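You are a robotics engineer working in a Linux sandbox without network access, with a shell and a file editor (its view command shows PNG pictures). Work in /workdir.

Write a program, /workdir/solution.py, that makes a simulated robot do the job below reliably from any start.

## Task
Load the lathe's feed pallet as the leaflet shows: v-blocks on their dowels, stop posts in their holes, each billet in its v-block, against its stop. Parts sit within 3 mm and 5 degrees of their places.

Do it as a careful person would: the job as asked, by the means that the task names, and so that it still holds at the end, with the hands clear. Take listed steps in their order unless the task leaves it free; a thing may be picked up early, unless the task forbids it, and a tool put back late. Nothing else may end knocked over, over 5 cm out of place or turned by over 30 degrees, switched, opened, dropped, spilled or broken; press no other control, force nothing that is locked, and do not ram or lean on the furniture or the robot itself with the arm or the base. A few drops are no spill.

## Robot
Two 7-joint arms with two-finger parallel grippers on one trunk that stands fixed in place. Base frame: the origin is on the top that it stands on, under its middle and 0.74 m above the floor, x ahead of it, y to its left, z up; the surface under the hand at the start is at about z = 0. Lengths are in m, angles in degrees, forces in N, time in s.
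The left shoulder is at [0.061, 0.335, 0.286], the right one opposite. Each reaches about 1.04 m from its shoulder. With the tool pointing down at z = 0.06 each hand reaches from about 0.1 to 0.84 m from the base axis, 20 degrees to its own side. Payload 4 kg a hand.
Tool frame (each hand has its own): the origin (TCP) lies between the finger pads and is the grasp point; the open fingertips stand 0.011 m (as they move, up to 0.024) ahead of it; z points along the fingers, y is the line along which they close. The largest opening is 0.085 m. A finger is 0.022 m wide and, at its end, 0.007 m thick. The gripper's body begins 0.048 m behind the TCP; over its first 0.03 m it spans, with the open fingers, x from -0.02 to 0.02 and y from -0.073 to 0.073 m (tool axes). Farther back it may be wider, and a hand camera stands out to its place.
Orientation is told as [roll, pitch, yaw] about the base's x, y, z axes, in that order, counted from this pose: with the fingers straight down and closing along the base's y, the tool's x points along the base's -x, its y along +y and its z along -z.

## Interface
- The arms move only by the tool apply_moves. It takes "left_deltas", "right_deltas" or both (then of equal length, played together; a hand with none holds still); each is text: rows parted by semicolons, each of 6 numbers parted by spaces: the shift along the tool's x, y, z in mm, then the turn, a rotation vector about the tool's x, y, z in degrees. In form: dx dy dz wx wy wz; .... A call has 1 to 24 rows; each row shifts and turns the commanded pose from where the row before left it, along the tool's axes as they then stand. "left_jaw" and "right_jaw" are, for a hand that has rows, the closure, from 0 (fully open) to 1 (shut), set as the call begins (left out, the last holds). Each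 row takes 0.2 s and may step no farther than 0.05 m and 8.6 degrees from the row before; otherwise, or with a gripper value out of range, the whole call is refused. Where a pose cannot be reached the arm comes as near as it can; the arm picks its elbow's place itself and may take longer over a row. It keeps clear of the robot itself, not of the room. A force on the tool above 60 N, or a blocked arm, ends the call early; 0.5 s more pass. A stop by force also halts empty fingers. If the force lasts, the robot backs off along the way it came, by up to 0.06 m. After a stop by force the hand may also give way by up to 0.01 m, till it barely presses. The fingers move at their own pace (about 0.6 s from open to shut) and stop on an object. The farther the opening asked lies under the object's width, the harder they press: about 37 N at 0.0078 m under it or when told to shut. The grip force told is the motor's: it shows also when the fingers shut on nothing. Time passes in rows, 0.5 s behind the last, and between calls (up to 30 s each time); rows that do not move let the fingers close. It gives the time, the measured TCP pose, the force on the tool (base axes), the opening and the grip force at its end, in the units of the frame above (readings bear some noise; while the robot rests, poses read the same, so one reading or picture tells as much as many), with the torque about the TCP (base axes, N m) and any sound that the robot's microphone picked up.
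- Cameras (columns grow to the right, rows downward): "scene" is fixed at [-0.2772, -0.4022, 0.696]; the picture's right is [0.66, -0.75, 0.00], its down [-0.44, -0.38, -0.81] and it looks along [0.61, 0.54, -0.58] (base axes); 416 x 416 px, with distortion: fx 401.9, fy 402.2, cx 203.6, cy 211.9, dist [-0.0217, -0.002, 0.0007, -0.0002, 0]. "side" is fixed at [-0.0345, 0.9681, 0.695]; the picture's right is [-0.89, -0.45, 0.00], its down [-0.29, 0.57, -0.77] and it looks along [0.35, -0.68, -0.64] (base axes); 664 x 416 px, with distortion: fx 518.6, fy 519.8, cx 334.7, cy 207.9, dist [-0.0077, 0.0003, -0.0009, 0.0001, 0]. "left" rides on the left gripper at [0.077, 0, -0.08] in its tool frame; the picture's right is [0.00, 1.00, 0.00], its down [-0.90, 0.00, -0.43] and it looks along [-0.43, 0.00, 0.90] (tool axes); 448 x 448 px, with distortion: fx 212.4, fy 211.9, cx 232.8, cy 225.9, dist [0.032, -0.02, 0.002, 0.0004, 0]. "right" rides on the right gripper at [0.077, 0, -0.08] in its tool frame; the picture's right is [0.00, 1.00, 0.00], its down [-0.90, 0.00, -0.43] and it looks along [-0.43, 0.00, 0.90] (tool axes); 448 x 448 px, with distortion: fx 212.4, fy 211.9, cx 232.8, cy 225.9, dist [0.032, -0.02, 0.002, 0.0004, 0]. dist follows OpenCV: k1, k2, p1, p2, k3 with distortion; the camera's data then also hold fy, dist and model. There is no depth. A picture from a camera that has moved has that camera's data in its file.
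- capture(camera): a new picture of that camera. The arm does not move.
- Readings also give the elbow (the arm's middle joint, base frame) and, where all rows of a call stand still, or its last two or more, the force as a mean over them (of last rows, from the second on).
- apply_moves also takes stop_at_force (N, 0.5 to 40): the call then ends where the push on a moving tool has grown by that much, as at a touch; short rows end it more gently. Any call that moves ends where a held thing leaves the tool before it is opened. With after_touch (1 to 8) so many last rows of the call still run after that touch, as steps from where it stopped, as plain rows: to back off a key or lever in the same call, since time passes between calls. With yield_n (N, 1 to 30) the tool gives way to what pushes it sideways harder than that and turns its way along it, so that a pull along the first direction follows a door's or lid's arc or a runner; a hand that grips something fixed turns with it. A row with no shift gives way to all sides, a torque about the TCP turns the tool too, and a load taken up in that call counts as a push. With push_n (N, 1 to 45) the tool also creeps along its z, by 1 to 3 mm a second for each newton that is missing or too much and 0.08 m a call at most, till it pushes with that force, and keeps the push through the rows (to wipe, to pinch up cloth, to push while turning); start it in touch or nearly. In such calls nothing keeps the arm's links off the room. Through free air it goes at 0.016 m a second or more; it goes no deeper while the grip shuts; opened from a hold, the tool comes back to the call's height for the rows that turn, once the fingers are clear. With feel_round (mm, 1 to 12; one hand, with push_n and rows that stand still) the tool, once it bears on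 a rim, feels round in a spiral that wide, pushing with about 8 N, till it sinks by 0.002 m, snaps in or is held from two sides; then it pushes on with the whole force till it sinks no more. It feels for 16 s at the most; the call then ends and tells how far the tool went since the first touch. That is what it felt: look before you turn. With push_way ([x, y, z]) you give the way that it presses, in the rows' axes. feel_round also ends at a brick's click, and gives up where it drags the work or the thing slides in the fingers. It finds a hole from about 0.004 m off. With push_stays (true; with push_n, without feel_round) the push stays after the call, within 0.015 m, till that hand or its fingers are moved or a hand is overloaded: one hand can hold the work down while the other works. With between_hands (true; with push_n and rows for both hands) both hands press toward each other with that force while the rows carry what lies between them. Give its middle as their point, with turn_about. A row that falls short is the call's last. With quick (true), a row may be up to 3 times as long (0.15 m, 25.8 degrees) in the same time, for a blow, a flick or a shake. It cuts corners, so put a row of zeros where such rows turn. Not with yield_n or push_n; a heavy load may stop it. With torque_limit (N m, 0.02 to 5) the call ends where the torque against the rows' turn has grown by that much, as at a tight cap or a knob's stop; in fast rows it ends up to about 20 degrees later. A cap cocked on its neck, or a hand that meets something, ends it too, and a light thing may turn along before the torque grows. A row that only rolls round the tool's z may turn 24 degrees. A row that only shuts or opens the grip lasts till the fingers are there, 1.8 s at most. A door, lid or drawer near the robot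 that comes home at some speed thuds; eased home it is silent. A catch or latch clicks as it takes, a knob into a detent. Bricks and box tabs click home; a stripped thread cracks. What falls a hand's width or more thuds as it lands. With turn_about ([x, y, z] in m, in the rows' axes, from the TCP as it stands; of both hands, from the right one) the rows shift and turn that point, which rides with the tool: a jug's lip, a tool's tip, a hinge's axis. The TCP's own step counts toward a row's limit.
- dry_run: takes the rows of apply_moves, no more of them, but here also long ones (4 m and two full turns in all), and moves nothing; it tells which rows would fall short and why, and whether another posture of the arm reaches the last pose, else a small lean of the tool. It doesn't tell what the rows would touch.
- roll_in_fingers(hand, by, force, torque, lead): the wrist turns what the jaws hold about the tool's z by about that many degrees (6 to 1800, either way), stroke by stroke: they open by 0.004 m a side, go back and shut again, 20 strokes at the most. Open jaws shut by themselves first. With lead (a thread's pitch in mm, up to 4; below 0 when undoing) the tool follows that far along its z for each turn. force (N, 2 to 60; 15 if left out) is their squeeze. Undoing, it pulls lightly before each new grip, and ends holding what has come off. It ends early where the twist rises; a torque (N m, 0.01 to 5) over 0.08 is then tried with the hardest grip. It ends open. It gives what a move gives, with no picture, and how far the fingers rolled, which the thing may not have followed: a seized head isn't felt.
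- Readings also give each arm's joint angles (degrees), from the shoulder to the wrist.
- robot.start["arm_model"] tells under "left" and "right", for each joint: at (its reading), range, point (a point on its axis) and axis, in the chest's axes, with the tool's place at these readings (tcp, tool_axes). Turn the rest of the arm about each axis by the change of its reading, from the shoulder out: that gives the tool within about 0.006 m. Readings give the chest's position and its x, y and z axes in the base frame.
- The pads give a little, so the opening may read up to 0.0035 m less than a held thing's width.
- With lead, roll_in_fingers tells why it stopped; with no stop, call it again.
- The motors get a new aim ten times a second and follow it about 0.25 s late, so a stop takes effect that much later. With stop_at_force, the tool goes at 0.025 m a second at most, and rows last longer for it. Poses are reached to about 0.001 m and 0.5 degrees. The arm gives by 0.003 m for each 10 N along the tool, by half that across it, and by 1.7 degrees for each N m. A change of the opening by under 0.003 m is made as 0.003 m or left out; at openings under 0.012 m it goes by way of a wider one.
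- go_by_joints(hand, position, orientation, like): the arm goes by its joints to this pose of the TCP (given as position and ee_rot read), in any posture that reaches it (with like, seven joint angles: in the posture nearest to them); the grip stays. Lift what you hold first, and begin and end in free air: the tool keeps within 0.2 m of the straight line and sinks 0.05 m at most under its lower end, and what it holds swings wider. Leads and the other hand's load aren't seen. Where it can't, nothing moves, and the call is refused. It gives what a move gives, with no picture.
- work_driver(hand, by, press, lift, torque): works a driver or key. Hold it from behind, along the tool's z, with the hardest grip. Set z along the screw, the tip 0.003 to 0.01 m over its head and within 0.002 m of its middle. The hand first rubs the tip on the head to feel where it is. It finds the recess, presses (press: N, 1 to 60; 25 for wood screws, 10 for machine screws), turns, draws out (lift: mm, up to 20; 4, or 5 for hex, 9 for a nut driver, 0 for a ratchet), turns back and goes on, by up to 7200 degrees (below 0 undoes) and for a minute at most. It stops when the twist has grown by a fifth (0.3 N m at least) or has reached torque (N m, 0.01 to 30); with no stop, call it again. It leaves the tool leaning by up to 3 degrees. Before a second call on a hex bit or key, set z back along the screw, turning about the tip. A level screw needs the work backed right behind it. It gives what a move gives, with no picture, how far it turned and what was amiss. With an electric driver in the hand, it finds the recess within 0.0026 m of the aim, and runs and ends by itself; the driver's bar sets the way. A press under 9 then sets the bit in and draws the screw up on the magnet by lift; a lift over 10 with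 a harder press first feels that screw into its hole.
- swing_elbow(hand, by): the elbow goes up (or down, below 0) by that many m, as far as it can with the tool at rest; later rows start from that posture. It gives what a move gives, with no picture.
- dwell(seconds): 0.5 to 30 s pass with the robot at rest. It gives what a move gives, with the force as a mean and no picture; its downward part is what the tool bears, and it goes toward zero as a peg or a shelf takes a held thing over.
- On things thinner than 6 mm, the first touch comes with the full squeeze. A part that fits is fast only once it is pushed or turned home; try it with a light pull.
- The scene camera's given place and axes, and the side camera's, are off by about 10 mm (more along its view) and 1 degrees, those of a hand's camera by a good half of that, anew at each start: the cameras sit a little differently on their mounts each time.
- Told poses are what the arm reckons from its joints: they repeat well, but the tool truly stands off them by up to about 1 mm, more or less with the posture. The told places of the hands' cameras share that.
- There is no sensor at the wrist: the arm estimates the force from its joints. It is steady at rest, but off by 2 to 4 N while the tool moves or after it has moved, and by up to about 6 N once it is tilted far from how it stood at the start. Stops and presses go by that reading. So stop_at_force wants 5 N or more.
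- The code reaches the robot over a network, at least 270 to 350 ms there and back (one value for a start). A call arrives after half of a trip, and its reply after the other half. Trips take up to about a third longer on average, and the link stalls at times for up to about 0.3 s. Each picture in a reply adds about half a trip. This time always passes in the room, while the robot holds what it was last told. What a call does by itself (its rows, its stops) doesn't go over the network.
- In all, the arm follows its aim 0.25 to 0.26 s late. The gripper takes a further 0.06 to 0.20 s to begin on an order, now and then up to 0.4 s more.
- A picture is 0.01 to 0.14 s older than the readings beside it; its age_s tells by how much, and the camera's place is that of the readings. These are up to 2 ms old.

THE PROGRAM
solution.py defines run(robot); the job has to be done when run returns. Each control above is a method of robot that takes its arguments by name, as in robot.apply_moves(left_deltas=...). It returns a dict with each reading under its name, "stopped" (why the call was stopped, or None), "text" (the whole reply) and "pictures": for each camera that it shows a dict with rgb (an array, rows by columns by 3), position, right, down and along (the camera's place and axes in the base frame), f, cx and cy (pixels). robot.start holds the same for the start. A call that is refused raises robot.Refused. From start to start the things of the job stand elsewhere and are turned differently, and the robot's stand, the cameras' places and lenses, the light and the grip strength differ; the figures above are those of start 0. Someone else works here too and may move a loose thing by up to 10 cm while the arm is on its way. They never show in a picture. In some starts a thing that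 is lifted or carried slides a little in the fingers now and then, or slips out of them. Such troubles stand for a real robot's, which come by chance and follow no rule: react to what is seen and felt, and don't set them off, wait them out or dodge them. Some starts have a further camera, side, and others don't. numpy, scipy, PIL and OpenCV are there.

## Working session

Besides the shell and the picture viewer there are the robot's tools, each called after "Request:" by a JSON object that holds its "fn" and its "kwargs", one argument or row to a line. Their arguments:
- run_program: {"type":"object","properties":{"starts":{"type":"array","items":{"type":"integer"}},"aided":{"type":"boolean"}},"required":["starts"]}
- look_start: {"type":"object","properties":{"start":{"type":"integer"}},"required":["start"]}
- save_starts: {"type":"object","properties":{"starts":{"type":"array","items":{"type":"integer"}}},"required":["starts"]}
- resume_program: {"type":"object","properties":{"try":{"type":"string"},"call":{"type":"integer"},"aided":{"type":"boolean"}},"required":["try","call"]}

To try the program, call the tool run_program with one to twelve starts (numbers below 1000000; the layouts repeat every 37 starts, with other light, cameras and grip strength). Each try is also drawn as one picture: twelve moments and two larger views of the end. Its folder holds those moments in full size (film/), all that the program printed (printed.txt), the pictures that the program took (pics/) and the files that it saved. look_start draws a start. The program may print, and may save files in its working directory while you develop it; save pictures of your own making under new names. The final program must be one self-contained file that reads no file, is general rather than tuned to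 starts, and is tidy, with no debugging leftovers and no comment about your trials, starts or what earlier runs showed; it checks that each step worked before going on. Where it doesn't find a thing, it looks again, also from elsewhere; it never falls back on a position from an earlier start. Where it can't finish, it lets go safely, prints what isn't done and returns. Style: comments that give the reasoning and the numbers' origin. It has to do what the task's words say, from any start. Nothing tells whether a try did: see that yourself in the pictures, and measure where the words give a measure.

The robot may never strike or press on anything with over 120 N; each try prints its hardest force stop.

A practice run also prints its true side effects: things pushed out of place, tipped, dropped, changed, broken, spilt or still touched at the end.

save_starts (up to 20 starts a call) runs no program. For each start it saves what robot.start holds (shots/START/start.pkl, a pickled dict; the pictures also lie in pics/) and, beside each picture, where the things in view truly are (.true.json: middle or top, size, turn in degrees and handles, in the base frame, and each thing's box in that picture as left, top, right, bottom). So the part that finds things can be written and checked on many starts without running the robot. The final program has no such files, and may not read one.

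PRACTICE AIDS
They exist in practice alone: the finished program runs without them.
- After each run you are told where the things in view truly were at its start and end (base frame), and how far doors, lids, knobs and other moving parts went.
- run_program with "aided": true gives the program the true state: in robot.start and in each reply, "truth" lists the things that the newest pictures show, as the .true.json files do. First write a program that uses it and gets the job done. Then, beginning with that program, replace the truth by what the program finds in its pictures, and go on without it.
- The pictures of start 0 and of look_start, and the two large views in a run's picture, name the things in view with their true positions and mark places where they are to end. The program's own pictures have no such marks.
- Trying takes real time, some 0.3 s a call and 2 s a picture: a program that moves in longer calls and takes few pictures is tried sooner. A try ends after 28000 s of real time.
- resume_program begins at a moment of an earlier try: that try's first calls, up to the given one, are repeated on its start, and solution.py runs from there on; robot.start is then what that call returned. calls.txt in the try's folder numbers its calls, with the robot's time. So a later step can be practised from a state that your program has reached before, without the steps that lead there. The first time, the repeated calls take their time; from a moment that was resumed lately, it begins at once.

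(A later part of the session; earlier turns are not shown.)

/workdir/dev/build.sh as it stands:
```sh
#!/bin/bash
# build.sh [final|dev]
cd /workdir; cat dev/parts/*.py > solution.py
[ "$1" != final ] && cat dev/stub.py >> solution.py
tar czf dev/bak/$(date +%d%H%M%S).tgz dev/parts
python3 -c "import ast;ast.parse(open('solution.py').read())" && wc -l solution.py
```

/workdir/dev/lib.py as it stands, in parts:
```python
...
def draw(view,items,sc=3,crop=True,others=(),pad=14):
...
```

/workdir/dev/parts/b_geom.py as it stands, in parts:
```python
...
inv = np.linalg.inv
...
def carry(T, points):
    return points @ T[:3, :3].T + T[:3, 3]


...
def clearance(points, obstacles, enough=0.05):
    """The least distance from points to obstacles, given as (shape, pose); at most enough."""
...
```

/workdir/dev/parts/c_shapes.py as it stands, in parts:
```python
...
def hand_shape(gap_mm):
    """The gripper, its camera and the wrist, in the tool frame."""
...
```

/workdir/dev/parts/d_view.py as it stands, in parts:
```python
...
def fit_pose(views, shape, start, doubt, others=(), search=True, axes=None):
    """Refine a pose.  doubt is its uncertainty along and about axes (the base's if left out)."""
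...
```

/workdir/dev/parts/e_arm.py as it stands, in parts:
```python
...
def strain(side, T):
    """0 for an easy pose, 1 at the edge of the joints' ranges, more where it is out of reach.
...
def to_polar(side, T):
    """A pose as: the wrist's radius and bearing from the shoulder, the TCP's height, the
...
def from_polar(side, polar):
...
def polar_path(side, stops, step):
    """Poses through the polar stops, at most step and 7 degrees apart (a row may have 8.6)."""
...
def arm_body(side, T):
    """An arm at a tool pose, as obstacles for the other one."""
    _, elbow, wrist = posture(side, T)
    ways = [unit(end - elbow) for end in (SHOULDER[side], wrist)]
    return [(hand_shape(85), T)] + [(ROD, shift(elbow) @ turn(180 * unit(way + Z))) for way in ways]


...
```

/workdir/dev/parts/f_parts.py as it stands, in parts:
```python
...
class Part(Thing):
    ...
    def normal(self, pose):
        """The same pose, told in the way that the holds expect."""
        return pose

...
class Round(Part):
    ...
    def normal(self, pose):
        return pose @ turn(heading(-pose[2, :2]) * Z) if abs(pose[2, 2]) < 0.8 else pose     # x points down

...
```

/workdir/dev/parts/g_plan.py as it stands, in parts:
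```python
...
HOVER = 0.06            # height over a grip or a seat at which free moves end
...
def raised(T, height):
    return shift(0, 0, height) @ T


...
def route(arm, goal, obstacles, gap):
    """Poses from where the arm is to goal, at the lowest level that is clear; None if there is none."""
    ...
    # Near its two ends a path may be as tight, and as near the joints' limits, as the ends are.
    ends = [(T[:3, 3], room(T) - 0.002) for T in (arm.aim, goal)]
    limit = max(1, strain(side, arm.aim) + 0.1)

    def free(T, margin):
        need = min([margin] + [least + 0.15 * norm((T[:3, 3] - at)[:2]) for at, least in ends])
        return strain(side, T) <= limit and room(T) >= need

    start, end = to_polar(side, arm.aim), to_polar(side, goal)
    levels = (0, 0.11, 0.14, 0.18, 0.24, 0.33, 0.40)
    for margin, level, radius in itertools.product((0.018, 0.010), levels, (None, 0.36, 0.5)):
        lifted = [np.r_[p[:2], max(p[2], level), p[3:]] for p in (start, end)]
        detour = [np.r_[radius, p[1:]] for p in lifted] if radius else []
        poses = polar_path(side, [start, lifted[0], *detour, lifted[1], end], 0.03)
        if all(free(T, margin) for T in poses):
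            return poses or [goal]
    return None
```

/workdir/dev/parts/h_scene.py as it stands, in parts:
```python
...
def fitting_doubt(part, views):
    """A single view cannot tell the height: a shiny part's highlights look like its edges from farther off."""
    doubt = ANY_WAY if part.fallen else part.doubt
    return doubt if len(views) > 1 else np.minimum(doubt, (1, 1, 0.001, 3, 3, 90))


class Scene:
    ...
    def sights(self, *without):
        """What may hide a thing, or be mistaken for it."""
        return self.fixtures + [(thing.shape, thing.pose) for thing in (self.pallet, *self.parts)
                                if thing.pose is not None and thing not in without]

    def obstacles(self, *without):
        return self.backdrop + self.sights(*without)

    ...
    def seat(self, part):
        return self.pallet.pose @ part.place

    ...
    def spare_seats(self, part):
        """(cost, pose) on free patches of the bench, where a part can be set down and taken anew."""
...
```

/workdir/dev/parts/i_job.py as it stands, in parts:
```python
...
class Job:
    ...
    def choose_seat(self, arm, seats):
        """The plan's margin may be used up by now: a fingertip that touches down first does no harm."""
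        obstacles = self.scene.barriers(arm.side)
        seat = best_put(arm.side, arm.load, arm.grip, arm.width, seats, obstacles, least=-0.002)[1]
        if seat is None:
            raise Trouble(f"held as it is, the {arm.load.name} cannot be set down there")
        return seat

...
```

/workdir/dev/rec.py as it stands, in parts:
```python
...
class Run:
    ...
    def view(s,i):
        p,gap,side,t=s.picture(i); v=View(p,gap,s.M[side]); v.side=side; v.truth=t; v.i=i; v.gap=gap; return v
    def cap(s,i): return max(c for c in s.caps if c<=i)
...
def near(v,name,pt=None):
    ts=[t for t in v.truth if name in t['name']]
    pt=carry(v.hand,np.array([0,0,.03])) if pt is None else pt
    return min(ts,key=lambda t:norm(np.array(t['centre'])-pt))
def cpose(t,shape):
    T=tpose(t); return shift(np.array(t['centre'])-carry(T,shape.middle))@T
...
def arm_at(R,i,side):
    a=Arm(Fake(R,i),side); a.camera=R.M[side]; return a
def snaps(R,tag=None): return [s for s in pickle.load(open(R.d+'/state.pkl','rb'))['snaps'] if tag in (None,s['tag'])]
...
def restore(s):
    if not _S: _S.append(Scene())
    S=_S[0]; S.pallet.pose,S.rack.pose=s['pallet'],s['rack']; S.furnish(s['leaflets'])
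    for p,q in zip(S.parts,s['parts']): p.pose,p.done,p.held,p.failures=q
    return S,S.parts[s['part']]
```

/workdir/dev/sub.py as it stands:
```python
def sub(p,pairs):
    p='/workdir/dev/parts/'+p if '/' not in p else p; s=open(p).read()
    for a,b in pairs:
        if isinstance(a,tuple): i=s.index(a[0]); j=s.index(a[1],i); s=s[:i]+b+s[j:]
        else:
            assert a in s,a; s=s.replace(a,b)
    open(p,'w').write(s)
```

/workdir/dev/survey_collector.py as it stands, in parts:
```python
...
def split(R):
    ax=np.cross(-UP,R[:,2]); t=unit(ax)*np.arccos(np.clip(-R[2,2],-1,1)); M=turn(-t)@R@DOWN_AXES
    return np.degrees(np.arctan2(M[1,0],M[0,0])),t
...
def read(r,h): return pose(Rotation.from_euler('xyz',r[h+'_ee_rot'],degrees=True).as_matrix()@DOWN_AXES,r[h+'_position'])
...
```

```bash
cd /workdir && grep -A9 -m1 "plan green.*\n\|ASIDE" runs/024_start190/log.txt | cut -c1-150; cat > dev/x.py <<'EOF'
exec(open('/workdir/dev/rec.py').read())
for r in ('024_start190','024_start264'):
  R=Run(r); c=int([l for l in R.log if 'ASIDE' in l][0].split()[0])
  S,p=restore([s for s in snaps(R,'plan') if s['call']<=c][-1]); A=arm_at(R,c,'left'); O=arm_at(R,c,'right')
  G=arm_at(R,c-1,'left').pose; A.load,A.grip,A.width=p,inv(G)@p.pose,.048; p.pose=None
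  J=Job.__new__(Job); J.scene=S; seat=J.choose_seat(A,S.spare_seats(p)); goal=raised(seat@inv(A.grip),HOVER)
  ob=S.obstacles()+arm_body('right',O.pose); a,b=to_polar('left',A.aim),to_polar('left',goal); print(a,b,strain('left',A.aim),strain('left',goal), route(A,goal,ob,A.gap) is not None)
  cloud=np.vstack([hand_shape(48).skin,carry(A.grip,p.shape.skin)])
  for level in (0,.11,.14):
    L=[np.r_[q[:2],max(q[2],level),q[3:]] for q in (a,b)]
    P=polar_path('left',[a,*L,b],.03); print(level,np.array([strain('left',T) for T in P])); print(np.array([clearance(carry(T,cloud),ob,.05)*1e3 for T in P]).round(0))
EOF
python3 dev/x.py
```

```text
70 128s plan green v-block 16.23 left [0.72, -15.16, 0.03, 1.71, -41.97, 182.34] (0.048, 0.064, True, None)
70 128s plan red v-block 24.00 right [0.68, 19.9, 0.05, -38.97, -24.45, 200.1] (0, 0, None, array([4.2862638e-18, 7.0000000e-02, 0.0000000e+00]))
70 128s plan yellow v-block 0.40 left [0.67, -24.39, 0.03, 5.34, -5.96, 41.84] (0.048, 0.064, None, None)
74 158s refit yellow v-block 0.72 moved(-0.5 -1.7 0.3)0.1deg err(0.6 0.5 0.3) tilt 0
74 158s plan yellow v-block 0.31 left [0.67, -24.54, 0.03, 5.34, -5.96, 41.84] (0.048, 0.064, None, None)
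76 163s guarded free off (0.2 0.4 -0.0) 0.5deg F (-2.5 -0.9 3.7)
77 165s shut gap 48.0 F (-2.8 -1.1 3.6) 32.0
80 173s inhand yellow v-block 0.67/0.66 moved(0.7 0.1 0.8)0.2deg err(-0.6 -0.5 -0.6) tilt 1 gap 48.0
80 173s pallet 0.89 moved(-0.9 0.4 -0.0)0.0deg err(-0.8 0.7 0.0) tilt 0
82 175s inhand yellow v-block 0.70/0.70 moved(-0.0 0.0 -0.0)0.1deg err(-0.6 -0.3 -0.5) tilt 0 gap 48.0
[  0.72 -15.66   0.09   3.28 -42.07 184.23] [  0.61 -50.69   0.09 -42.05  -4.6   96.03] 0.957242896342448 0 False
0 [0.83 0.72 0.63 0.54 0.45 0.38 0.3  0.23 0.17 0.1  0.04 0.   0.   0.   0.   0.   0.   0.   0.   0.   0.   0.   0.   0.   0.   0.   0.   0.  ]
[ 50.  50.  50.  50.  50.  50.  50.  50.  50.  50.  47.  34.  20.   8.  -4. -15. -24. -34. -44. -52. -58. -54. -44. -29. -25. -12.  -4.  11.]
0.11 [1.01 0.88 0.77 0.67 0.58 0.5  0.42 0.35 0.28 0.21 0.14 0.08 0.02 0.   0.   0.   0.   0.   0.   0.   0.   0.   0.   0.   0.   0.   0.   0.   0.   0.  ]
[ 50.  50.  50.  50.  50.  50.  50.  50.  50.  50.  50.  50.  46.  32.  19.   7.  -3. -13. -23. -32. -41. -49. -44. -38. -25. -19.  -9.   0.  12.  11.]
0.14 [1.02 1.13 0.98 0.87 0.76 0.67 0.59 0.51 0.43 0.36 0.29 0.22 0.15 0.09 0.03 0.   0.   0.   0.   0.   0.   0.   0.   0.   0.   0.   0.   0.   0.   0.   0.
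 0.  ]
[ 50.  50.  50.  50.  50.  50.  50.  50.  50.  50.  50.  50.  50.  50.  47.  34.  22.  12.   2.  -8. -17. -26. -34. -40. -29. -20.  -9.  -2.   9.  17.  14.
  11.]
[  0.73 -15.57   0.09   2.96 -41.6  183.63] [  0.61 -50.78   0.09 -41.56  -4.53  95.78] 1.0225931647804232 0 False
0 [0.89 0.77 0.67 0.58 0.49 0.41 0.34 0.26 0.2  0.13 0.06 0.   0.   0.   0.   0.   0.   0.   0.   0.   0.   0.   0.   0.   0.   0.   0.   0.  ]
[ 50.  50.  50.  50.  50.  50.  50.  50.  50.  50.  47.  32.  18.   6.  -6. -16. -26. -35. -45. -53. -59. -56. -45. -31. -26. -14.  -5.  10.]
0.11 [1.08 0.94 0.82 0.72 0.62 0.54 0.46 0.38 0.31 0.24 0.17 0.11 0.04 0.   0.   0.   0.   0.   0.   0.   0.   0.   0.   0.   0.   0.   0.   0.   0.   0.  ]
[ 50.  50.  50.  50.  50.  50.  50.  50.  50.  50.  50.  50.  44.  30.  17.   6.  -5. -14. -24. -33. -42. -50. -44. -39. -26. -21. -10.  -1.  11.  10.]
0.14 [1.09 1.22 1.06 0.93 0.82 0.72 0.63 0.55 0.47 0.39 0.32 0.25 0.18 0.12 0.06 0.   0.   0.   0.   0.   0.   0.   0.   0.   0.   0.   0.   0.   0.   0.   0.
 0.  ]
[ 50.  50.  50.  50.  50.  50.  50.  50.  50.  50.  50.  50.  50.  50.  45.  32.  21.  10.   1.  -9. -18. -27. -35. -41. -29. -21. -10.  -4.   8.  17.  12.
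  10.]grep: warning: stray \ before n
```

```bash
cd /workdir && python3 - <<'EOF'
import sys; sys.path.insert(0,'dev')
from sub import sub
sub('g_plan.py',[('''    start, end = to_polar(side, arm.aim), to_polar(side, goal)
''','''    def lift(polar, level):
        """At the edge of its reach the arm has to draw in as it rises."""
        polar = np.r_[polar[:2], max(polar[2], level), polar[3:]]
        while polar[0] > 0.5 and strain(side, from_polar(side, polar)) > limit - 0.05:
            polar[0] -= 0.005
        return polar

    start, end = to_polar(side, arm.aim), to_polar(side, goal)
'''),
('''        lifted = [np.r_[p[:2], max(p[2], level), p[3:]] for p in (start, end)]
''','''        lifted = [lift(p, level) if level > p[2] else p for p in (start, end)]
'''),
('''        polar = np.r_[polar[:2], max(polar[2], level), polar[3:]]
''','''        polar = np.r_[polar[:2], level, polar[3:]]
''')])
EOF
sed -i 's/^  for level in (0,.11,.14):/  for level in ():/' dev/x.py; python3 dev/x.py; dev/build.sh dev
```

```text
[  0.72 -15.66   0.09   3.28 -42.07 184.23] [  0.61 -50.69   0.09 -42.05  -4.6   96.03] 0.957242896342448 0 False
[  0.73 -15.57   0.09   2.96 -41.6  183.63] [  0.61 -50.78   0.09 -41.56  -4.53  95.78] 1.0225931647804232 0 False
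1935 solution.py
```

Request:
{"fn": "run_program", "kwargs": {
  "starts": [190,264,301,338],
  "aided": true
}}

```text
start 190: the program ran to its end; ended at 1251 s after 594 calls; force stops 0; side effects: none; picture: runs/025_start190/film.png
truly, at the start (base frame, m): pallet plate middle [0.537, 0.153, 0.015], turned -95.0 degrees; blue v-block middle [0.827, -0.104, 0.017], turned 150.0 degrees; stop post middle [0.638, -0.115, 0.038], turned 180.0 degrees; aluminium billet middle [0.24, -0.03, 0.034], turned -180.0 degrees; green v-block middle [0.968, 0.094, 0.013], turned -102.0 degrees; stop post middle [0.594, -0.115, 0.038], turned 180.0 degrees; copper billet middle [0.376, -0.14, 0.014], turned 152.0 degrees; red v-block middle [0.889, -0.245, 0.016], turned -14.0 degrees; stop post middle [0.55, -0.115, 0.038], turned 180.0 degrees; nylon billet middle [0.187, 0.122, 0.02], turned 86.0 degrees; yellow v-block middle [0.713, 0.064, 0.014], turned 107.0 degrees; stop post middle [0.506, -0.115, 0.038], turned 180.0 degrees; steel billet middle [0.143, -0.153, 0.016], turned 159.0 degrees; white v-block middle [0.726, -0.05, 0.012], turned -34.0 degrees; stop post middle [0.462, -0.115, 0.038], turned -180.0 degrees; brass billet middle [0.176, 0.029, 0.019], turned -175.0 degrees
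truly, at the end (base frame, m): pallet plate middle [0.537, 0.153, 0.015], turned -95.0 degrees; blue v-block middle [0.547, 0.305, 0.036], turned 85.0 degrees; stop post middle [0.59, -0.004, 0.039], turned 175.0 degrees; aluminium billet middle [0.547, 0.305, 0.065], turned -5.0 degrees; green v-block middle [0.54, 0.229, 0.032], turned -95.0 degrees; stop post middle [0.576, 0.074, 0.039], turned 176.0 degrees; copper billet middle [0.541, 0.229, 0.053], turned 175.0 degrees; red v-block middle [0.534, 0.154, 0.035], turned 85.0 degrees; stop post middle [0.602, 0.147, 0.039], turned 176.0 degrees; nylon billet middle [0.534, 0.154, 0.061], turned 175.0 degrees; yellow v-block middle [0.528, 0.078, 0.033], turned -95.0 degrees; stop post middle [0.588, 0.226, 0.039], turned 175.0 degrees; steel billet middle [0.528, 0.078, 0.056], turned 175.0 degrees; white v-block middle [0.521, 0.002, 0.031], turned -95.0 degrees; stop post middle [0.615, 0.299, 0.039], turned 176.0 degrees; brass billet middle [0.523, 0.002, 0.051], turned -5.0 degrees
Trouble: no clear way for the right hand.
Trouble: the aluminium billet is not where it was.
Trouble: the aluminium billet is not where it was.
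Trouble: the aluminium billet is not where it was.
Trouble: the aluminium billet is not where it was.
The pallet is loaded.

start 264: the program ran to its end; ended at 1058 s after 532 calls; force stops 0; side effects: none; picture: runs/025_start264/film.png
truly, at the start (base frame, m): pallet plate middle [0.537, 0.153, 0.015], turned -95.0 degrees; blue v-block middle [0.827, -0.104, 0.017], turned 150.0 degrees; stop post middle [0.638, -0.115, 0.038], turned 180.0 degrees; aluminium billet middle [0.24, -0.03, 0.034], turned -180.0 degrees; green v-block middle [0.968, 0.094, 0.013], turned -102.0 degrees; stop post middle [0.594, -0.115, 0.038], turned 180.0 degrees; copper billet middle [0.376, -0.14, 0.014], turned 152.0 degrees; red v-block middle [0.889, -0.245, 0.016], turned -14.0 degrees; stop post middle [0.55, -0.115, 0.038], turned 180.0 degrees; nylon billet middle [0.187, 0.122, 0.02], turned 86.0 degrees; yellow v-block middle [0.713, 0.064, 0.014], turned 107.0 degrees; stop post middle [0.506, -0.115, 0.038], turned 180.0 degrees; steel billet middle [0.143, -0.153, 0.016], turned 159.0 degrees; white v-block middle [0.726, -0.05, 0.012], turned -34.0 degrees; stop post middle [0.462, -0.115, 0.038], turned -180.0 degrees; brass billet middle [0.176, 0.029, 0.019], turned -175.0 degrees
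truly, at the end (base frame, m): pallet plate middle [0.537, 0.153, 0.015], turned -95.0 degrees; blue v-block middle [0.547, 0.305, 0.036], turned 85.0 degrees; stop post middle [0.591, -0.004, 0.039], turned 175.0 degrees; aluminium billet middle [0.547, 0.305, 0.065], turned 175.0 degrees; green v-block middle [0.54, 0.229, 0.032], turned -94.0 degrees; stop post middle [0.576, 0.074, 0.039], turned 175.0 degrees; copper billet middle [0.541, 0.229, 0.053], turned 176.0 degrees; red v-block middle [0.534, 0.154, 0.035], turned 85.0 degrees; stop post middle [0.602, 0.148, 0.039], turned 176.0 degrees; nylon billet middle [0.534, 0.154, 0.061], turned 175.0 degrees; yellow v-block middle [0.527, 0.077, 0.033], turned -95.0 degrees; stop post middle [0.588, 0.226, 0.039], turned 175.0 degrees; steel billet middle [0.528, 0.077, 0.056], turned 175.0 degrees; white v-block middle [0.521, 0.002, 0.031], turned -95.0 degrees; stop post middle [0.615, 0.299, 0.039], turned 175.0 degrees; brass billet middle [0.523, 0.002, 0.051], turned -5.0 degrees
Trouble: no clear way for the right hand.
The pallet is loaded.

start 301: the program ran to its end; ended at 1165 s after 555 calls; force stops 0; side effects: none; picture: runs/025_start301/film.png
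truly, at the start (base frame, m): pallet plate middle [0.537, 0.153, 0.015], turned -95.0 degrees; blue v-block middle [0.827, -0.104, 0.017], turned 150.0 degrees; stop post middle [0.638, -0.115, 0.038], turned 180.0 degrees; aluminium billet middle [0.24, -0.03, 0.034], turned -180.0 degrees; green v-block middle [0.968, 0.094, 0.013], turned -102.0 degrees; stop post middle [0.594, -0.115, 0.038], turned 180.0 degrees; copper billet middle [0.376, -0.14, 0.014], turned 152.0 degrees; red v-block middle [0.889, -0.245, 0.016], turned -14.0 degrees; stop post middle [0.55, -0.115, 0.038], turned 180.0 degrees; nylon billet middle [0.187, 0.122, 0.02], turned 86.0 degrees; yellow v-block middle [0.713, 0.064, 0.014], turned 107.0 degrees; stop post middle [0.506, -0.115, 0.038], turned 180.0 degrees; steel billet middle [0.143, -0.153, 0.016], turned 159.0 degrees; white v-block middle [0.726, -0.05, 0.012], turned -34.0 degrees; stop post middle [0.462, -0.115, 0.038], turned -180.0 degrees; brass billet middle [0.176, 0.029, 0.019], turned -175.0 degrees
truly, at the end (base frame, m): pallet plate middle [0.537, 0.153, 0.015], turned -95.0 degrees; blue v-block middle [0.547, 0.305, 0.036], turned 85.0 degrees; stop post middle [0.59, -0.004, 0.039], turned 176.0 degrees; aluminium billet middle [0.547, 0.305, 0.065], turned -5.0 degrees; green v-block middle [0.54, 0.229, 0.032], turned -95.0 degrees; stop post middle [0.577, 0.073, 0.039], turned 175.0 degrees; copper billet middle [0.541, 0.229, 0.053], turned 175.0 degrees; red v-block middle [0.534, 0.154, 0.035], turned 85.0 degrees; stop post middle [0.602, 0.148, 0.039], turned 175.0 degrees; nylon billet middle [0.535, 0.154, 0.061], turned 175.0 degrees; yellow v-block middle [0.528, 0.077, 0.033], turned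 -95.0 degrees; stop post middle [0.589, 0.225, 0.039], turned 175.0 degrees; steel billet middle [0.529, 0.077, 0.056], turned 175.0 degrees; white v-block middle [0.522, 0.002, 0.031], turned -95.0 degrees; stop post middle [0.615, 0.299, 0.039], turned 175.0 degrees; brass billet middle [0.522, 0.002, 0.051], turned 175.0 degrees
Trouble: no clear way for the right hand.
Trouble: the aluminium billet is not where it was.
The pallet is loaded.

start 338: the program ran to its end; ended at 1148 s after 557 calls; force stops 0; side effects: none; picture: runs/025_start338/film.png
truly, at the start (base frame, m): pallet plate middle [0.537, 0.153, 0.015], turned -95.0 degrees; blue v-block middle [0.827, -0.104, 0.017], turned 150.0 degrees; stop post middle [0.638, -0.115, 0.038], turned 180.0 degrees; aluminium billet middle [0.24, -0.03, 0.034], turned -180.0 degrees; green v-block middle [0.968, 0.094, 0.013], turned -102.0 degrees; stop post middle [0.594, -0.115, 0.038], turned 180.0 degrees; copper billet middle [0.376, -0.14, 0.014], turned 152.0 degrees; red v-block middle [0.889, -0.245, 0.016], turned -14.0 degrees; stop post middle [0.55, -0.115, 0.038], turned 180.0 degrees; nylon billet middle [0.187, 0.122, 0.02], turned 86.0 degrees; yellow v-block middle [0.713, 0.064, 0.014], turned 107.0 degrees; stop post middle [0.506, -0.115, 0.038], turned 180.0 degrees; steel billet middle [0.143, -0.153, 0.016], turned 159.0 degrees; white v-block middle [0.726, -0.05, 0.012], turned -34.0 degrees; stop post middle [0.462, -0.115, 0.038], turned -180.0 degrees; brass billet middle [0.176, 0.029, 0.019], turned -175.0 degrees
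truly, at the end (base frame, m): pallet plate middle [0.537, 0.153, 0.015], turned -95.0 degrees; blue v-block middle [0.547, 0.305, 0.036], turned 86.0 degrees; stop post middle [0.59, -0.004, 0.039], turned 176.0 degrees; aluminium billet middle [0.547, 0.305, 0.065], turned -4.0 degrees; green v-block middle [0.54, 0.229, 0.032], turned -95.0 degrees; stop post middle [0.576, 0.073, 0.039], turned 176.0 degrees; copper billet middle [0.541, 0.229, 0.053], turned 175.0 degrees; red v-block middle [0.534, 0.154, 0.035], turned 85.0 degrees; stop post middle [0.602, 0.148, 0.039], turned 176.0 degrees; nylon billet middle [0.533, 0.154, 0.061], turned 175.0 degrees; yellow v-block middle [0.528, 0.078, 0.033], turned -94.0 degrees; stop post middle [0.589, 0.225, 0.039], turned 176.0 degrees; steel billet middle [0.528, 0.078, 0.056], turned 176.0 degrees; white v-block middle [0.521, 0.002, 0.031], turned -94.0 degrees; stop post middle [0.615, 0.299, 0.039], turned 176.0 degrees; brass billet middle [0.522, 0.002, 0.051], turned 176.0 degrees
Trouble: no clear way for the right hand.
Trouble: there is no way to take the aluminium billet.
Trouble: the fingers did not get down at the nylon billet.
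The pallet is loaded.
```

```bash
cd /workdir && grep -A3 "ASIDE" runs/025_start190/log.txt | cut -c1-150 | head -8; echo; grep "alumin\|TROUBLE\|GONE" runs/025_start190/log.txt | cut -c1-175 | head -50; echo ==338;  grep "alumin\|nylon\|TROUBLE\|GONE\|guarded touch" runs/025_start338/log.txt | awk '$1>330' | cut -c1-175 | head -50
```

```text
162 376s ASIDE green v-block
164 382s inhand green v-block 0.57/0.57 moved(-0.4 -0.0 -0.2)0.6deg err(0.1 -0.0 -0.2) tilt 0 gap 48.0
166 387s guarded touch off (0.1 -0.4 3.4) 0.4deg F (-2.2 -0.3 0.6)
170 393s plan green v-block 0.30 left [0.4, -42.05, 0.03, 0.0, -0.0, 87.05] (0.048, 0.064, None, None)

72 130s search aluminium billet 0.33 (240.7 -33.6 29.1) up(-1.0 0.0 -0.0) err(0.7 -3.6 -4.9) tilt 0
236 580s TROUBLE no clear way for the right hand
381 841s plan aluminium billet 0.91 left [0.41, -63.58, 0.04, -0.0, -0.0, 63.78] (0.045, 0.061, None, None)
390 861s search aluminium billet 0.22 None 
390 861s GONE aluminium billet
390 861s TROUBLE the aluminium billet is not where it was
391 864s HUNT aluminium billet
398 883s search aluminium billet 0.33 (240.5 -29.8 33.6) up(-1.0 0.0 0.0) err(0.5 0.2 -0.4) tilt 0
398 883s refit aluminium billet 0.59 moved(0.0 0.0 -0.1)0.1deg err(0.5 0.2 -0.5) tilt 0
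398 883s plan aluminium billet 0.40 left [0.4, -63.36, 0.05, 0.0, 0.0, 63.76] (0.045, 0.061, None, None)
402 890s search aluminium billet 0.22 None 
402 890s GONE aluminium billet
402 890s TROUBLE the aluminium billet is not where it was
403 894s HUNT aluminium billet
410 912s search aluminium billet 0.33 (240.4 -29.9 33.7) up(-1.0 0.0 0.0) err(0.4 0.1 -0.3) tilt 0
410 912s refit aluminium billet 0.61 moved(-0.1 -0.0 -0.1)0.1deg err(0.4 0.0 -0.3) tilt 0
410 912s plan aluminium billet 0.37 left [0.4, -63.39, 0.05, 0.0, 0.0, 63.79] (0.045, 0.061, None, None)
414 919s search aluminium billet 0.22 None 
414 919s GONE aluminium billet
414 919s TROUBLE the aluminium billet is not where it was
415 922s HUNT aluminium billet
422 940s search aluminium billet 0.32 (240.4 -29.8 33.4) up(-1.0 0.0 0.0) err(0.4 0.2 -0.6) tilt 0
422 940s refit aluminium billet 0.59 moved(0.0 -0.0 -0.1)0.1deg err(0.4 0.2 -0.7) tilt 0
422 940s plan aluminium billet 0.36 left [0.4, -63.37, 0.05, -0.0, -0.0, 63.81] (0.045, 0.061, None, None)
426 947s search aluminium billet 0.22 None 
426 947s GONE aluminium billet
426 947s TROUBLE the aluminium billet is not where it was
427 951s HUNT aluminium billet
434 970s search aluminium billet 0.33 (240.3 -29.8 33.5) up(-1.0 0.0 0.0) err(0.3 0.2 -0.5) tilt 0
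434 970s refit aluminium billet 0.59 moved(-0.0 0.0 -0.1)0.1deg err(0.3 0.2 -0.6) tilt 0
434 970s plan aluminium billet 0.38 left [0.4, -63.38, 0.05, -0.0, -0.0, 63.79] (0.045, 0.061, None, None)
438 977s refit aluminium billet 0.55 moved(-0.3 -0.2 0.4)0.1deg err(-0.0 -0.0 -0.2) tilt 0
438 977s plan aluminium billet 0.34 left [0.4, -63.44, 0.05, 0.0, 0.0, 63.77] (0.045, 0.061, None, None)
445 994s inhand aluminium billet 0.64/0.64 moved(0.6 -0.0 -0.2)0.5deg err(0.3 0.3 -0.2) tilt 0 gap 44.8
447 997s inhand aluminium billet 0.60/0.60 moved(0.1 -0.0 -0.0)0.1deg err(1.5 0.1 0.2) tilt 1 gap 44.8
454 1006s stopgap aluminium billet guess 4.0 seen 4.0 sup 0.60 err(0.8 0.3 -0.0) tilt 0
456 1008s stopgap aluminium billet guess -0.1 seen -0.1 sup 0.60 err(0.7 -0.1 0.1) tilt 0
460 1015s refit aluminium billet 0.63 moved(-0.2 -0.5 -0.3)0.2deg err(0.5 -0.0 -0.2) tilt 3
460 1015s stopgap aluminium billet guess 0.0 seen -0.2 sup 0.63 err(0.7 -0.0 -0.1) tilt 3
460 1015s SEATED aluminium billet 0.5mm 0.2deg
588 1231s refit aluminium billet 0.79 moved(-0.2 -0.5 -0.1)0.3deg err(0.3 -0.5 -0.6) tilt 6
588 1231s stopgap aluminium billet guess 0.0 seen 0.0 sup 0.78 err(0.3 -0.4 -0.2) tilt 6
588 1231s SEATED aluminium billet 1.0mm 0.3deg
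==338
332 744s guarded touch off (0.0 -0.4 4.3) 0.2deg F (0.5 0.6 3.2)
376 816s plan aluminium billet 0.49 left [0.43, -58.38, 0.04, -6.66, 4.43, 236.35] (0.045, 0.061, None, None)
378 821s search aluminium billet 0.26 (239.0 -31.7 27.5) up(-1.0 0.0 0.0) err(-1.0 -1.7 -6.5) tilt 0
378 821s GONE aluminium billet
378 821s plan aluminium billet 0.49 left [0.4, -63.67, 0.04, 0.0, 0.0, 244.43] (0.045, 0.061, None, None)
382 826s search aluminium billet 0.25 (239.1 -29.0 27.9) up(-1.0 -0.0 0.0) err(-0.9 1.0 -6.1) tilt 0
382 826s GONE aluminium billet
382 826s plan aluminium billet 0.50 left [0.4, -63.49, 0.04, 0.0, 0.0, 243.6] (0.045, 0.061, None, None)
386 832s search aluminium billet 0.22 (235.2 -29.3 28.1) up(-1.0 0.0 -0.0) err(-4.8 0.7 -5.9) tilt 0
386 832s GONE aluminium billet
386 832s plan aluminium billet 0.46 left [0.42, -58.47, 0.04, -6.87, 4.11, 239.12] (0.045, 0.061, None, None)
388 835s search aluminium billet 0.26 (226.8 -46.3 27.4) up(-1.0 0.0 0.0) err(-13.2 -16.3 -6.6) tilt 0
388 835s GONE aluminium billet
388 835s plan aluminium billet 0.48 left [0.41, -66.1, 0.04, 0.0, 0.0, 245.56] (0.045, 0.061, None, None)
388 835s TROUBLE there is no way to take the aluminium billet
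389 838s HUNT aluminium billet
395 850s search aluminium billet 0.37 (239.8 -29.9 33.5) up(-1.0 0.0 0.0) err(-0.2 0.1 -0.5) tilt 0
395 850s refit aluminium billet 0.66 moved(0.0 -0.0 -0.1)0.0deg err(-0.2 0.1 -0.6) tilt 0
395 850s plan aluminium billet 0.49 left [0.4, -63.45, 0.05, -0.0, -0.0, 63.82] (0.045, 0.061, None, None)
399 857s refit aluminium billet 0.63 moved(-0.3 -0.3 0.9)0.2deg err(-0.5 -0.1 0.2) tilt 0
399 857s plan aluminium billet 0.46 left [0.4, -63.5, 0.05, -0.0, -0.0, 63.82] (0.045, 0.061, None, None)
406 874s inhand aluminium billet 0.66/0.66 moved(0.2 0.0 -0.1)0.2deg err(0.5 -0.2 0.2) tilt 0 gap 44.7
408 876s inhand aluminium billet 0.63/0.64 moved(0.1 -0.0 -0.0)0.1deg err(0.1 -0.4 0.5) tilt 0 gap 44.7
413 884s guarded touch off (-0.4 0.5 5.0) 0.4deg F (0.3 -0.1 -2.5)
415 885s stopgap aluminium billet guess 5.4 seen 5.5 sup 0.63 err(-0.3 0.3 0.5) tilt 0
417 888s stopgap aluminium billet guess -1.4 seen -1.1 sup 0.62 err(0.2 -0.4 -0.1) tilt 0
421 894s refit aluminium billet 0.75 moved(1.2 0.5 0.2)0.3deg err(0.2 -0.3 -0.2) tilt 0
421 894s stopgap aluminium billet guess 0.0 seen -1.2 sup 0.75 err(0.2 -0.3 -0.2) tilt 0
421 894s SEATED aluminium billet 1.3mm 0.3deg
421 894s plan nylon billet 1.32 right [0.47, 74.23, 0.03, -0.0, -0.0, 192.54] (0.04, 0.056, None, None)
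431 914s refit nylon billet 0.93 moved(-0.5 1.2 -1.1)1.6deg err(-0.3 -0.2 0.1) tilt 0
431 914s plan nylon billet 1.08 right [0.47, 74.33, 0.03, -0.0, -0.0, 191.61] (0.04, 0.056, None, None)
433 920s guarded touch off (-0.7 0.3 3.5) 0.2deg F (-0.3 -2.8 3.8)
433 920s TROUBLE the fingers did not get down at the nylon billet
434 923s plan nylon billet 2.33 left [0.32, -67.96, 0.03, 7.04, 14.37, 153.91] (0.04, 0.056, None, None)
444 942s refit nylon billet 0.89 moved(0.5 -0.4 0.3)0.2deg err(0.2 -0.5 0.4) tilt 0
444 942s plan nylon billet 1.76 left [0.32, -67.85, 0.04, 7.01, 14.38, 154.03] (0.04, 0.056, None, None)
446 948s guarded touch off (0.4 -0.4 2.6) 0.3deg F (0.1 0.7 4.1)
450 957s inhand nylon billet 0.86/0.86 moved(-0.1 0.1 0.3)0.8deg err(0.2 0.1 0.8) tilt 2 gap 40.0
452 959s inhand nylon billet 0.86/0.86 moved(0.1 0.0 -0.0)0.0deg err(0.0 -0.4 0.5) tilt 2 gap 40.0
454 964s guarded touch off (0.4 -0.1 5.1) 0.3deg F (-0.3 0.5 1.5)
456 965s stopgap nylon billet guess 4.5 seen 4.5 sup 0.86 err(0.1 -0.4 0.5) tilt 2
458 967s stopgap nylon billet guess 0.2 seen 0.2 sup 0.86 err(0.9 -0.8 0.8) tilt 2
462 974s refit nylon billet 0.93 moved(-0.4 -0.1 0.3)0.2deg err(0.7 -0.7 0.8) tilt 2
462 974s stopgap nylon billet guess 0.0 seen 0.6 sup 0.92 err(0.5 -0.7 0.4) tilt 2
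462 974s SEATED nylon billet 0.8mm 0.1deg
485 1016s guarded touch off (0.6 0.1 4.7) 0.4deg F (1.7 -2.3 0.2)
512 1064s guarded touch off (-0.0 -0.2 3.9) 0.3deg F (-0.1 -0.7 -1.3)
539 1109s guarded touch off (-0.2 0.1 4.4) 0.2deg F (0.2 0.9 -0.8)
551 1127s refit aluminium billet 0.90 moved(-1.4 -1.0 -0.6)0.6deg err(-0.5 -0.3 -0.4) tilt 6
```

```bash
cd /workdir && cat > dev/x.py <<'EOF'
exec(open('/workdir/dev/rec.py').read())
ims=[]
for r,cs in (('025_start190',(388,390,400,402,414)),('025_start338',(378,382,386,388)),('025_start301',())):
  R=Run(r)
  cs=cs or [int(l.split()[0]) for l in R.log if 'GONE alu' in l]
  for c in cs:
    S,p=restore([s for s in snaps(R,'plan') if s['call']<c][-1]); v=R.view(R.cap(c)); t=near(v,'alumin')
    T=p.normal(cpose(t,p.shape)); out=[]
    for start in (p.pose,T):
      pose,sup=fit_pose([v],p.shape,start,fitting_doubt(p,[v]),S.sights(p)); out.append('%.2f %s'%(sup,(pose[:3,3]-T[:3,3])*1e3))
    print(r,c,p.name,p.fallen,'h %.3f'%v.hand[2,3],(p.pose[:3,3]-T[:3,3])*1e3,*out)
    ims.append(cv2.resize(draw(v,[(p.shape,pose)],2,False,S.sights(p)),(448,448),interpolation=cv2.INTER_AREA))
ims=[ims[i] for i in (0,1,3,5,6,9)]
cv2.imwrite('dev/a.png',np.vstack([np.hstack(ims[:3]),np.hstack(ims[3:])]))
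EOF
python3 dev/x.py; cat dev/parts/d_view.py | sed -n '/^def fit_pose/,$p'
```

```text
025_start190 388 aluminium billet False h 0.131 [ 0.69 -3.64 -4.86] 0.53 [ 1.92  2.16 -4.27] 0.66 [-0.16 -0.02  0.23]
025_start190 390 aluminium billet False h 0.081 [ 0.69 -3.64 -4.86] 0.38 [ 2.39  0.46 -3.95] 0.53 [ 0.23 -0.18 -0.08]
025_start190 400 aluminium billet False h 0.135 [ 0.51  0.17 -0.48] 0.62 [-0.19  0.33  0.05] 0.62 [-0.23  0.26  0.24]
025_start190 402 aluminium billet False h 0.086 [ 0.51  0.17 -0.48] 0.48 [ 0.43  0.12 -0.22] 0.49 [ 0.39  0.12 -0.1 ]
025_start190 414 aluminium billet False h 0.086 [ 0.37  0.04 -0.33] 0.47 [ 0.34  0.12 -0.28] 0.47 [ 0.32  0.11 -0.18]
025_start338 378 aluminium billet False h 0.133 [-1.53 -1.17 -4.78] 0.48 [-0.74 -1.13 -4.75] 0.61 [0.3  0.06 0.08]
025_start338 382 aluminium billet False h 0.079 [-1.   -1.73 -6.54] 0.45 [-0.96  1.04 -6.22] 0.60 [0.11 0.23 0.15]
025_start338 386 aluminium billet False h 0.079 [-0.92  1.04 -6.14] 0.45 [-1.03  0.69 -5.97] 0.62 [ 0.03 -0.05 -0.  ]
025_start338 388 aluminium billet False h 0.131 [-4.76  0.66 -5.92] 0.49 [-4.68  2.97 -6.01] 0.62 [ 0.24 -0.17  0.14]
025_start301 385 aluminium billet False h 0.081 [-1.48  1.74 -5.29] 0.43 [ 3.24  0.55 -4.14] 0.57 [ 0.51  0.2  -0.12]
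def fit_pose(views, shape, start, doubt, others=(), search=True, axes=None):
    """Refine a pose.  doubt is its uncertainty along and about axes (the base's if left out)."""
    free = np.flatnonzero(doubt)
    scale = np.diag(doubt)[free]
    frame = np.eye(4) if axes is None else axes.copy()
    frame[:3, 3] = carry(start, shape.middle)
    rest = inv(frame) @ start

    def moved(x):
        return frame @ untwist(x @ scale) @ rest

    back = {view: inv(view.eye) for view in views}
    x, support = fit_edges(views, shape, lambda x, v: back[v] @ moved(x), len(free), others, search)
    return moved(x), support


def fit_mount(views, shape, pose):
    """Where a camera sits on its hand, from its pictures of one level thing: (mount, pose, support).

    The told place is off by some 5 mm and 0.5 degrees, and by up to 20 mm along the view.
    """
    scale = np.array([0.005, 0.005, 0.006, 0.6, 0.6, 0.6, 0.004, 0.004, 0.0005, 1])
    best = (CAMERA, pose, 0)
    for along in (0, 0.012, -0.012, 0.022, -0.022):
        def moved(x, start=CAMERA @ shift(along * Z)):
            return start @ untwist((x * scale)[:6]), pose @ untwist(np.r_[(x * scale)[6:9], 0, 0, x[9]])

        x, support = fit_edges(views, shape, lambda x, v: inv(v.hand @ moved(x)[0]) @ moved(x)[1], len(scale))
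        if support > best[2]:
            best = (*moved(x), support)
        if support > 0.72:
            break
    return best
```

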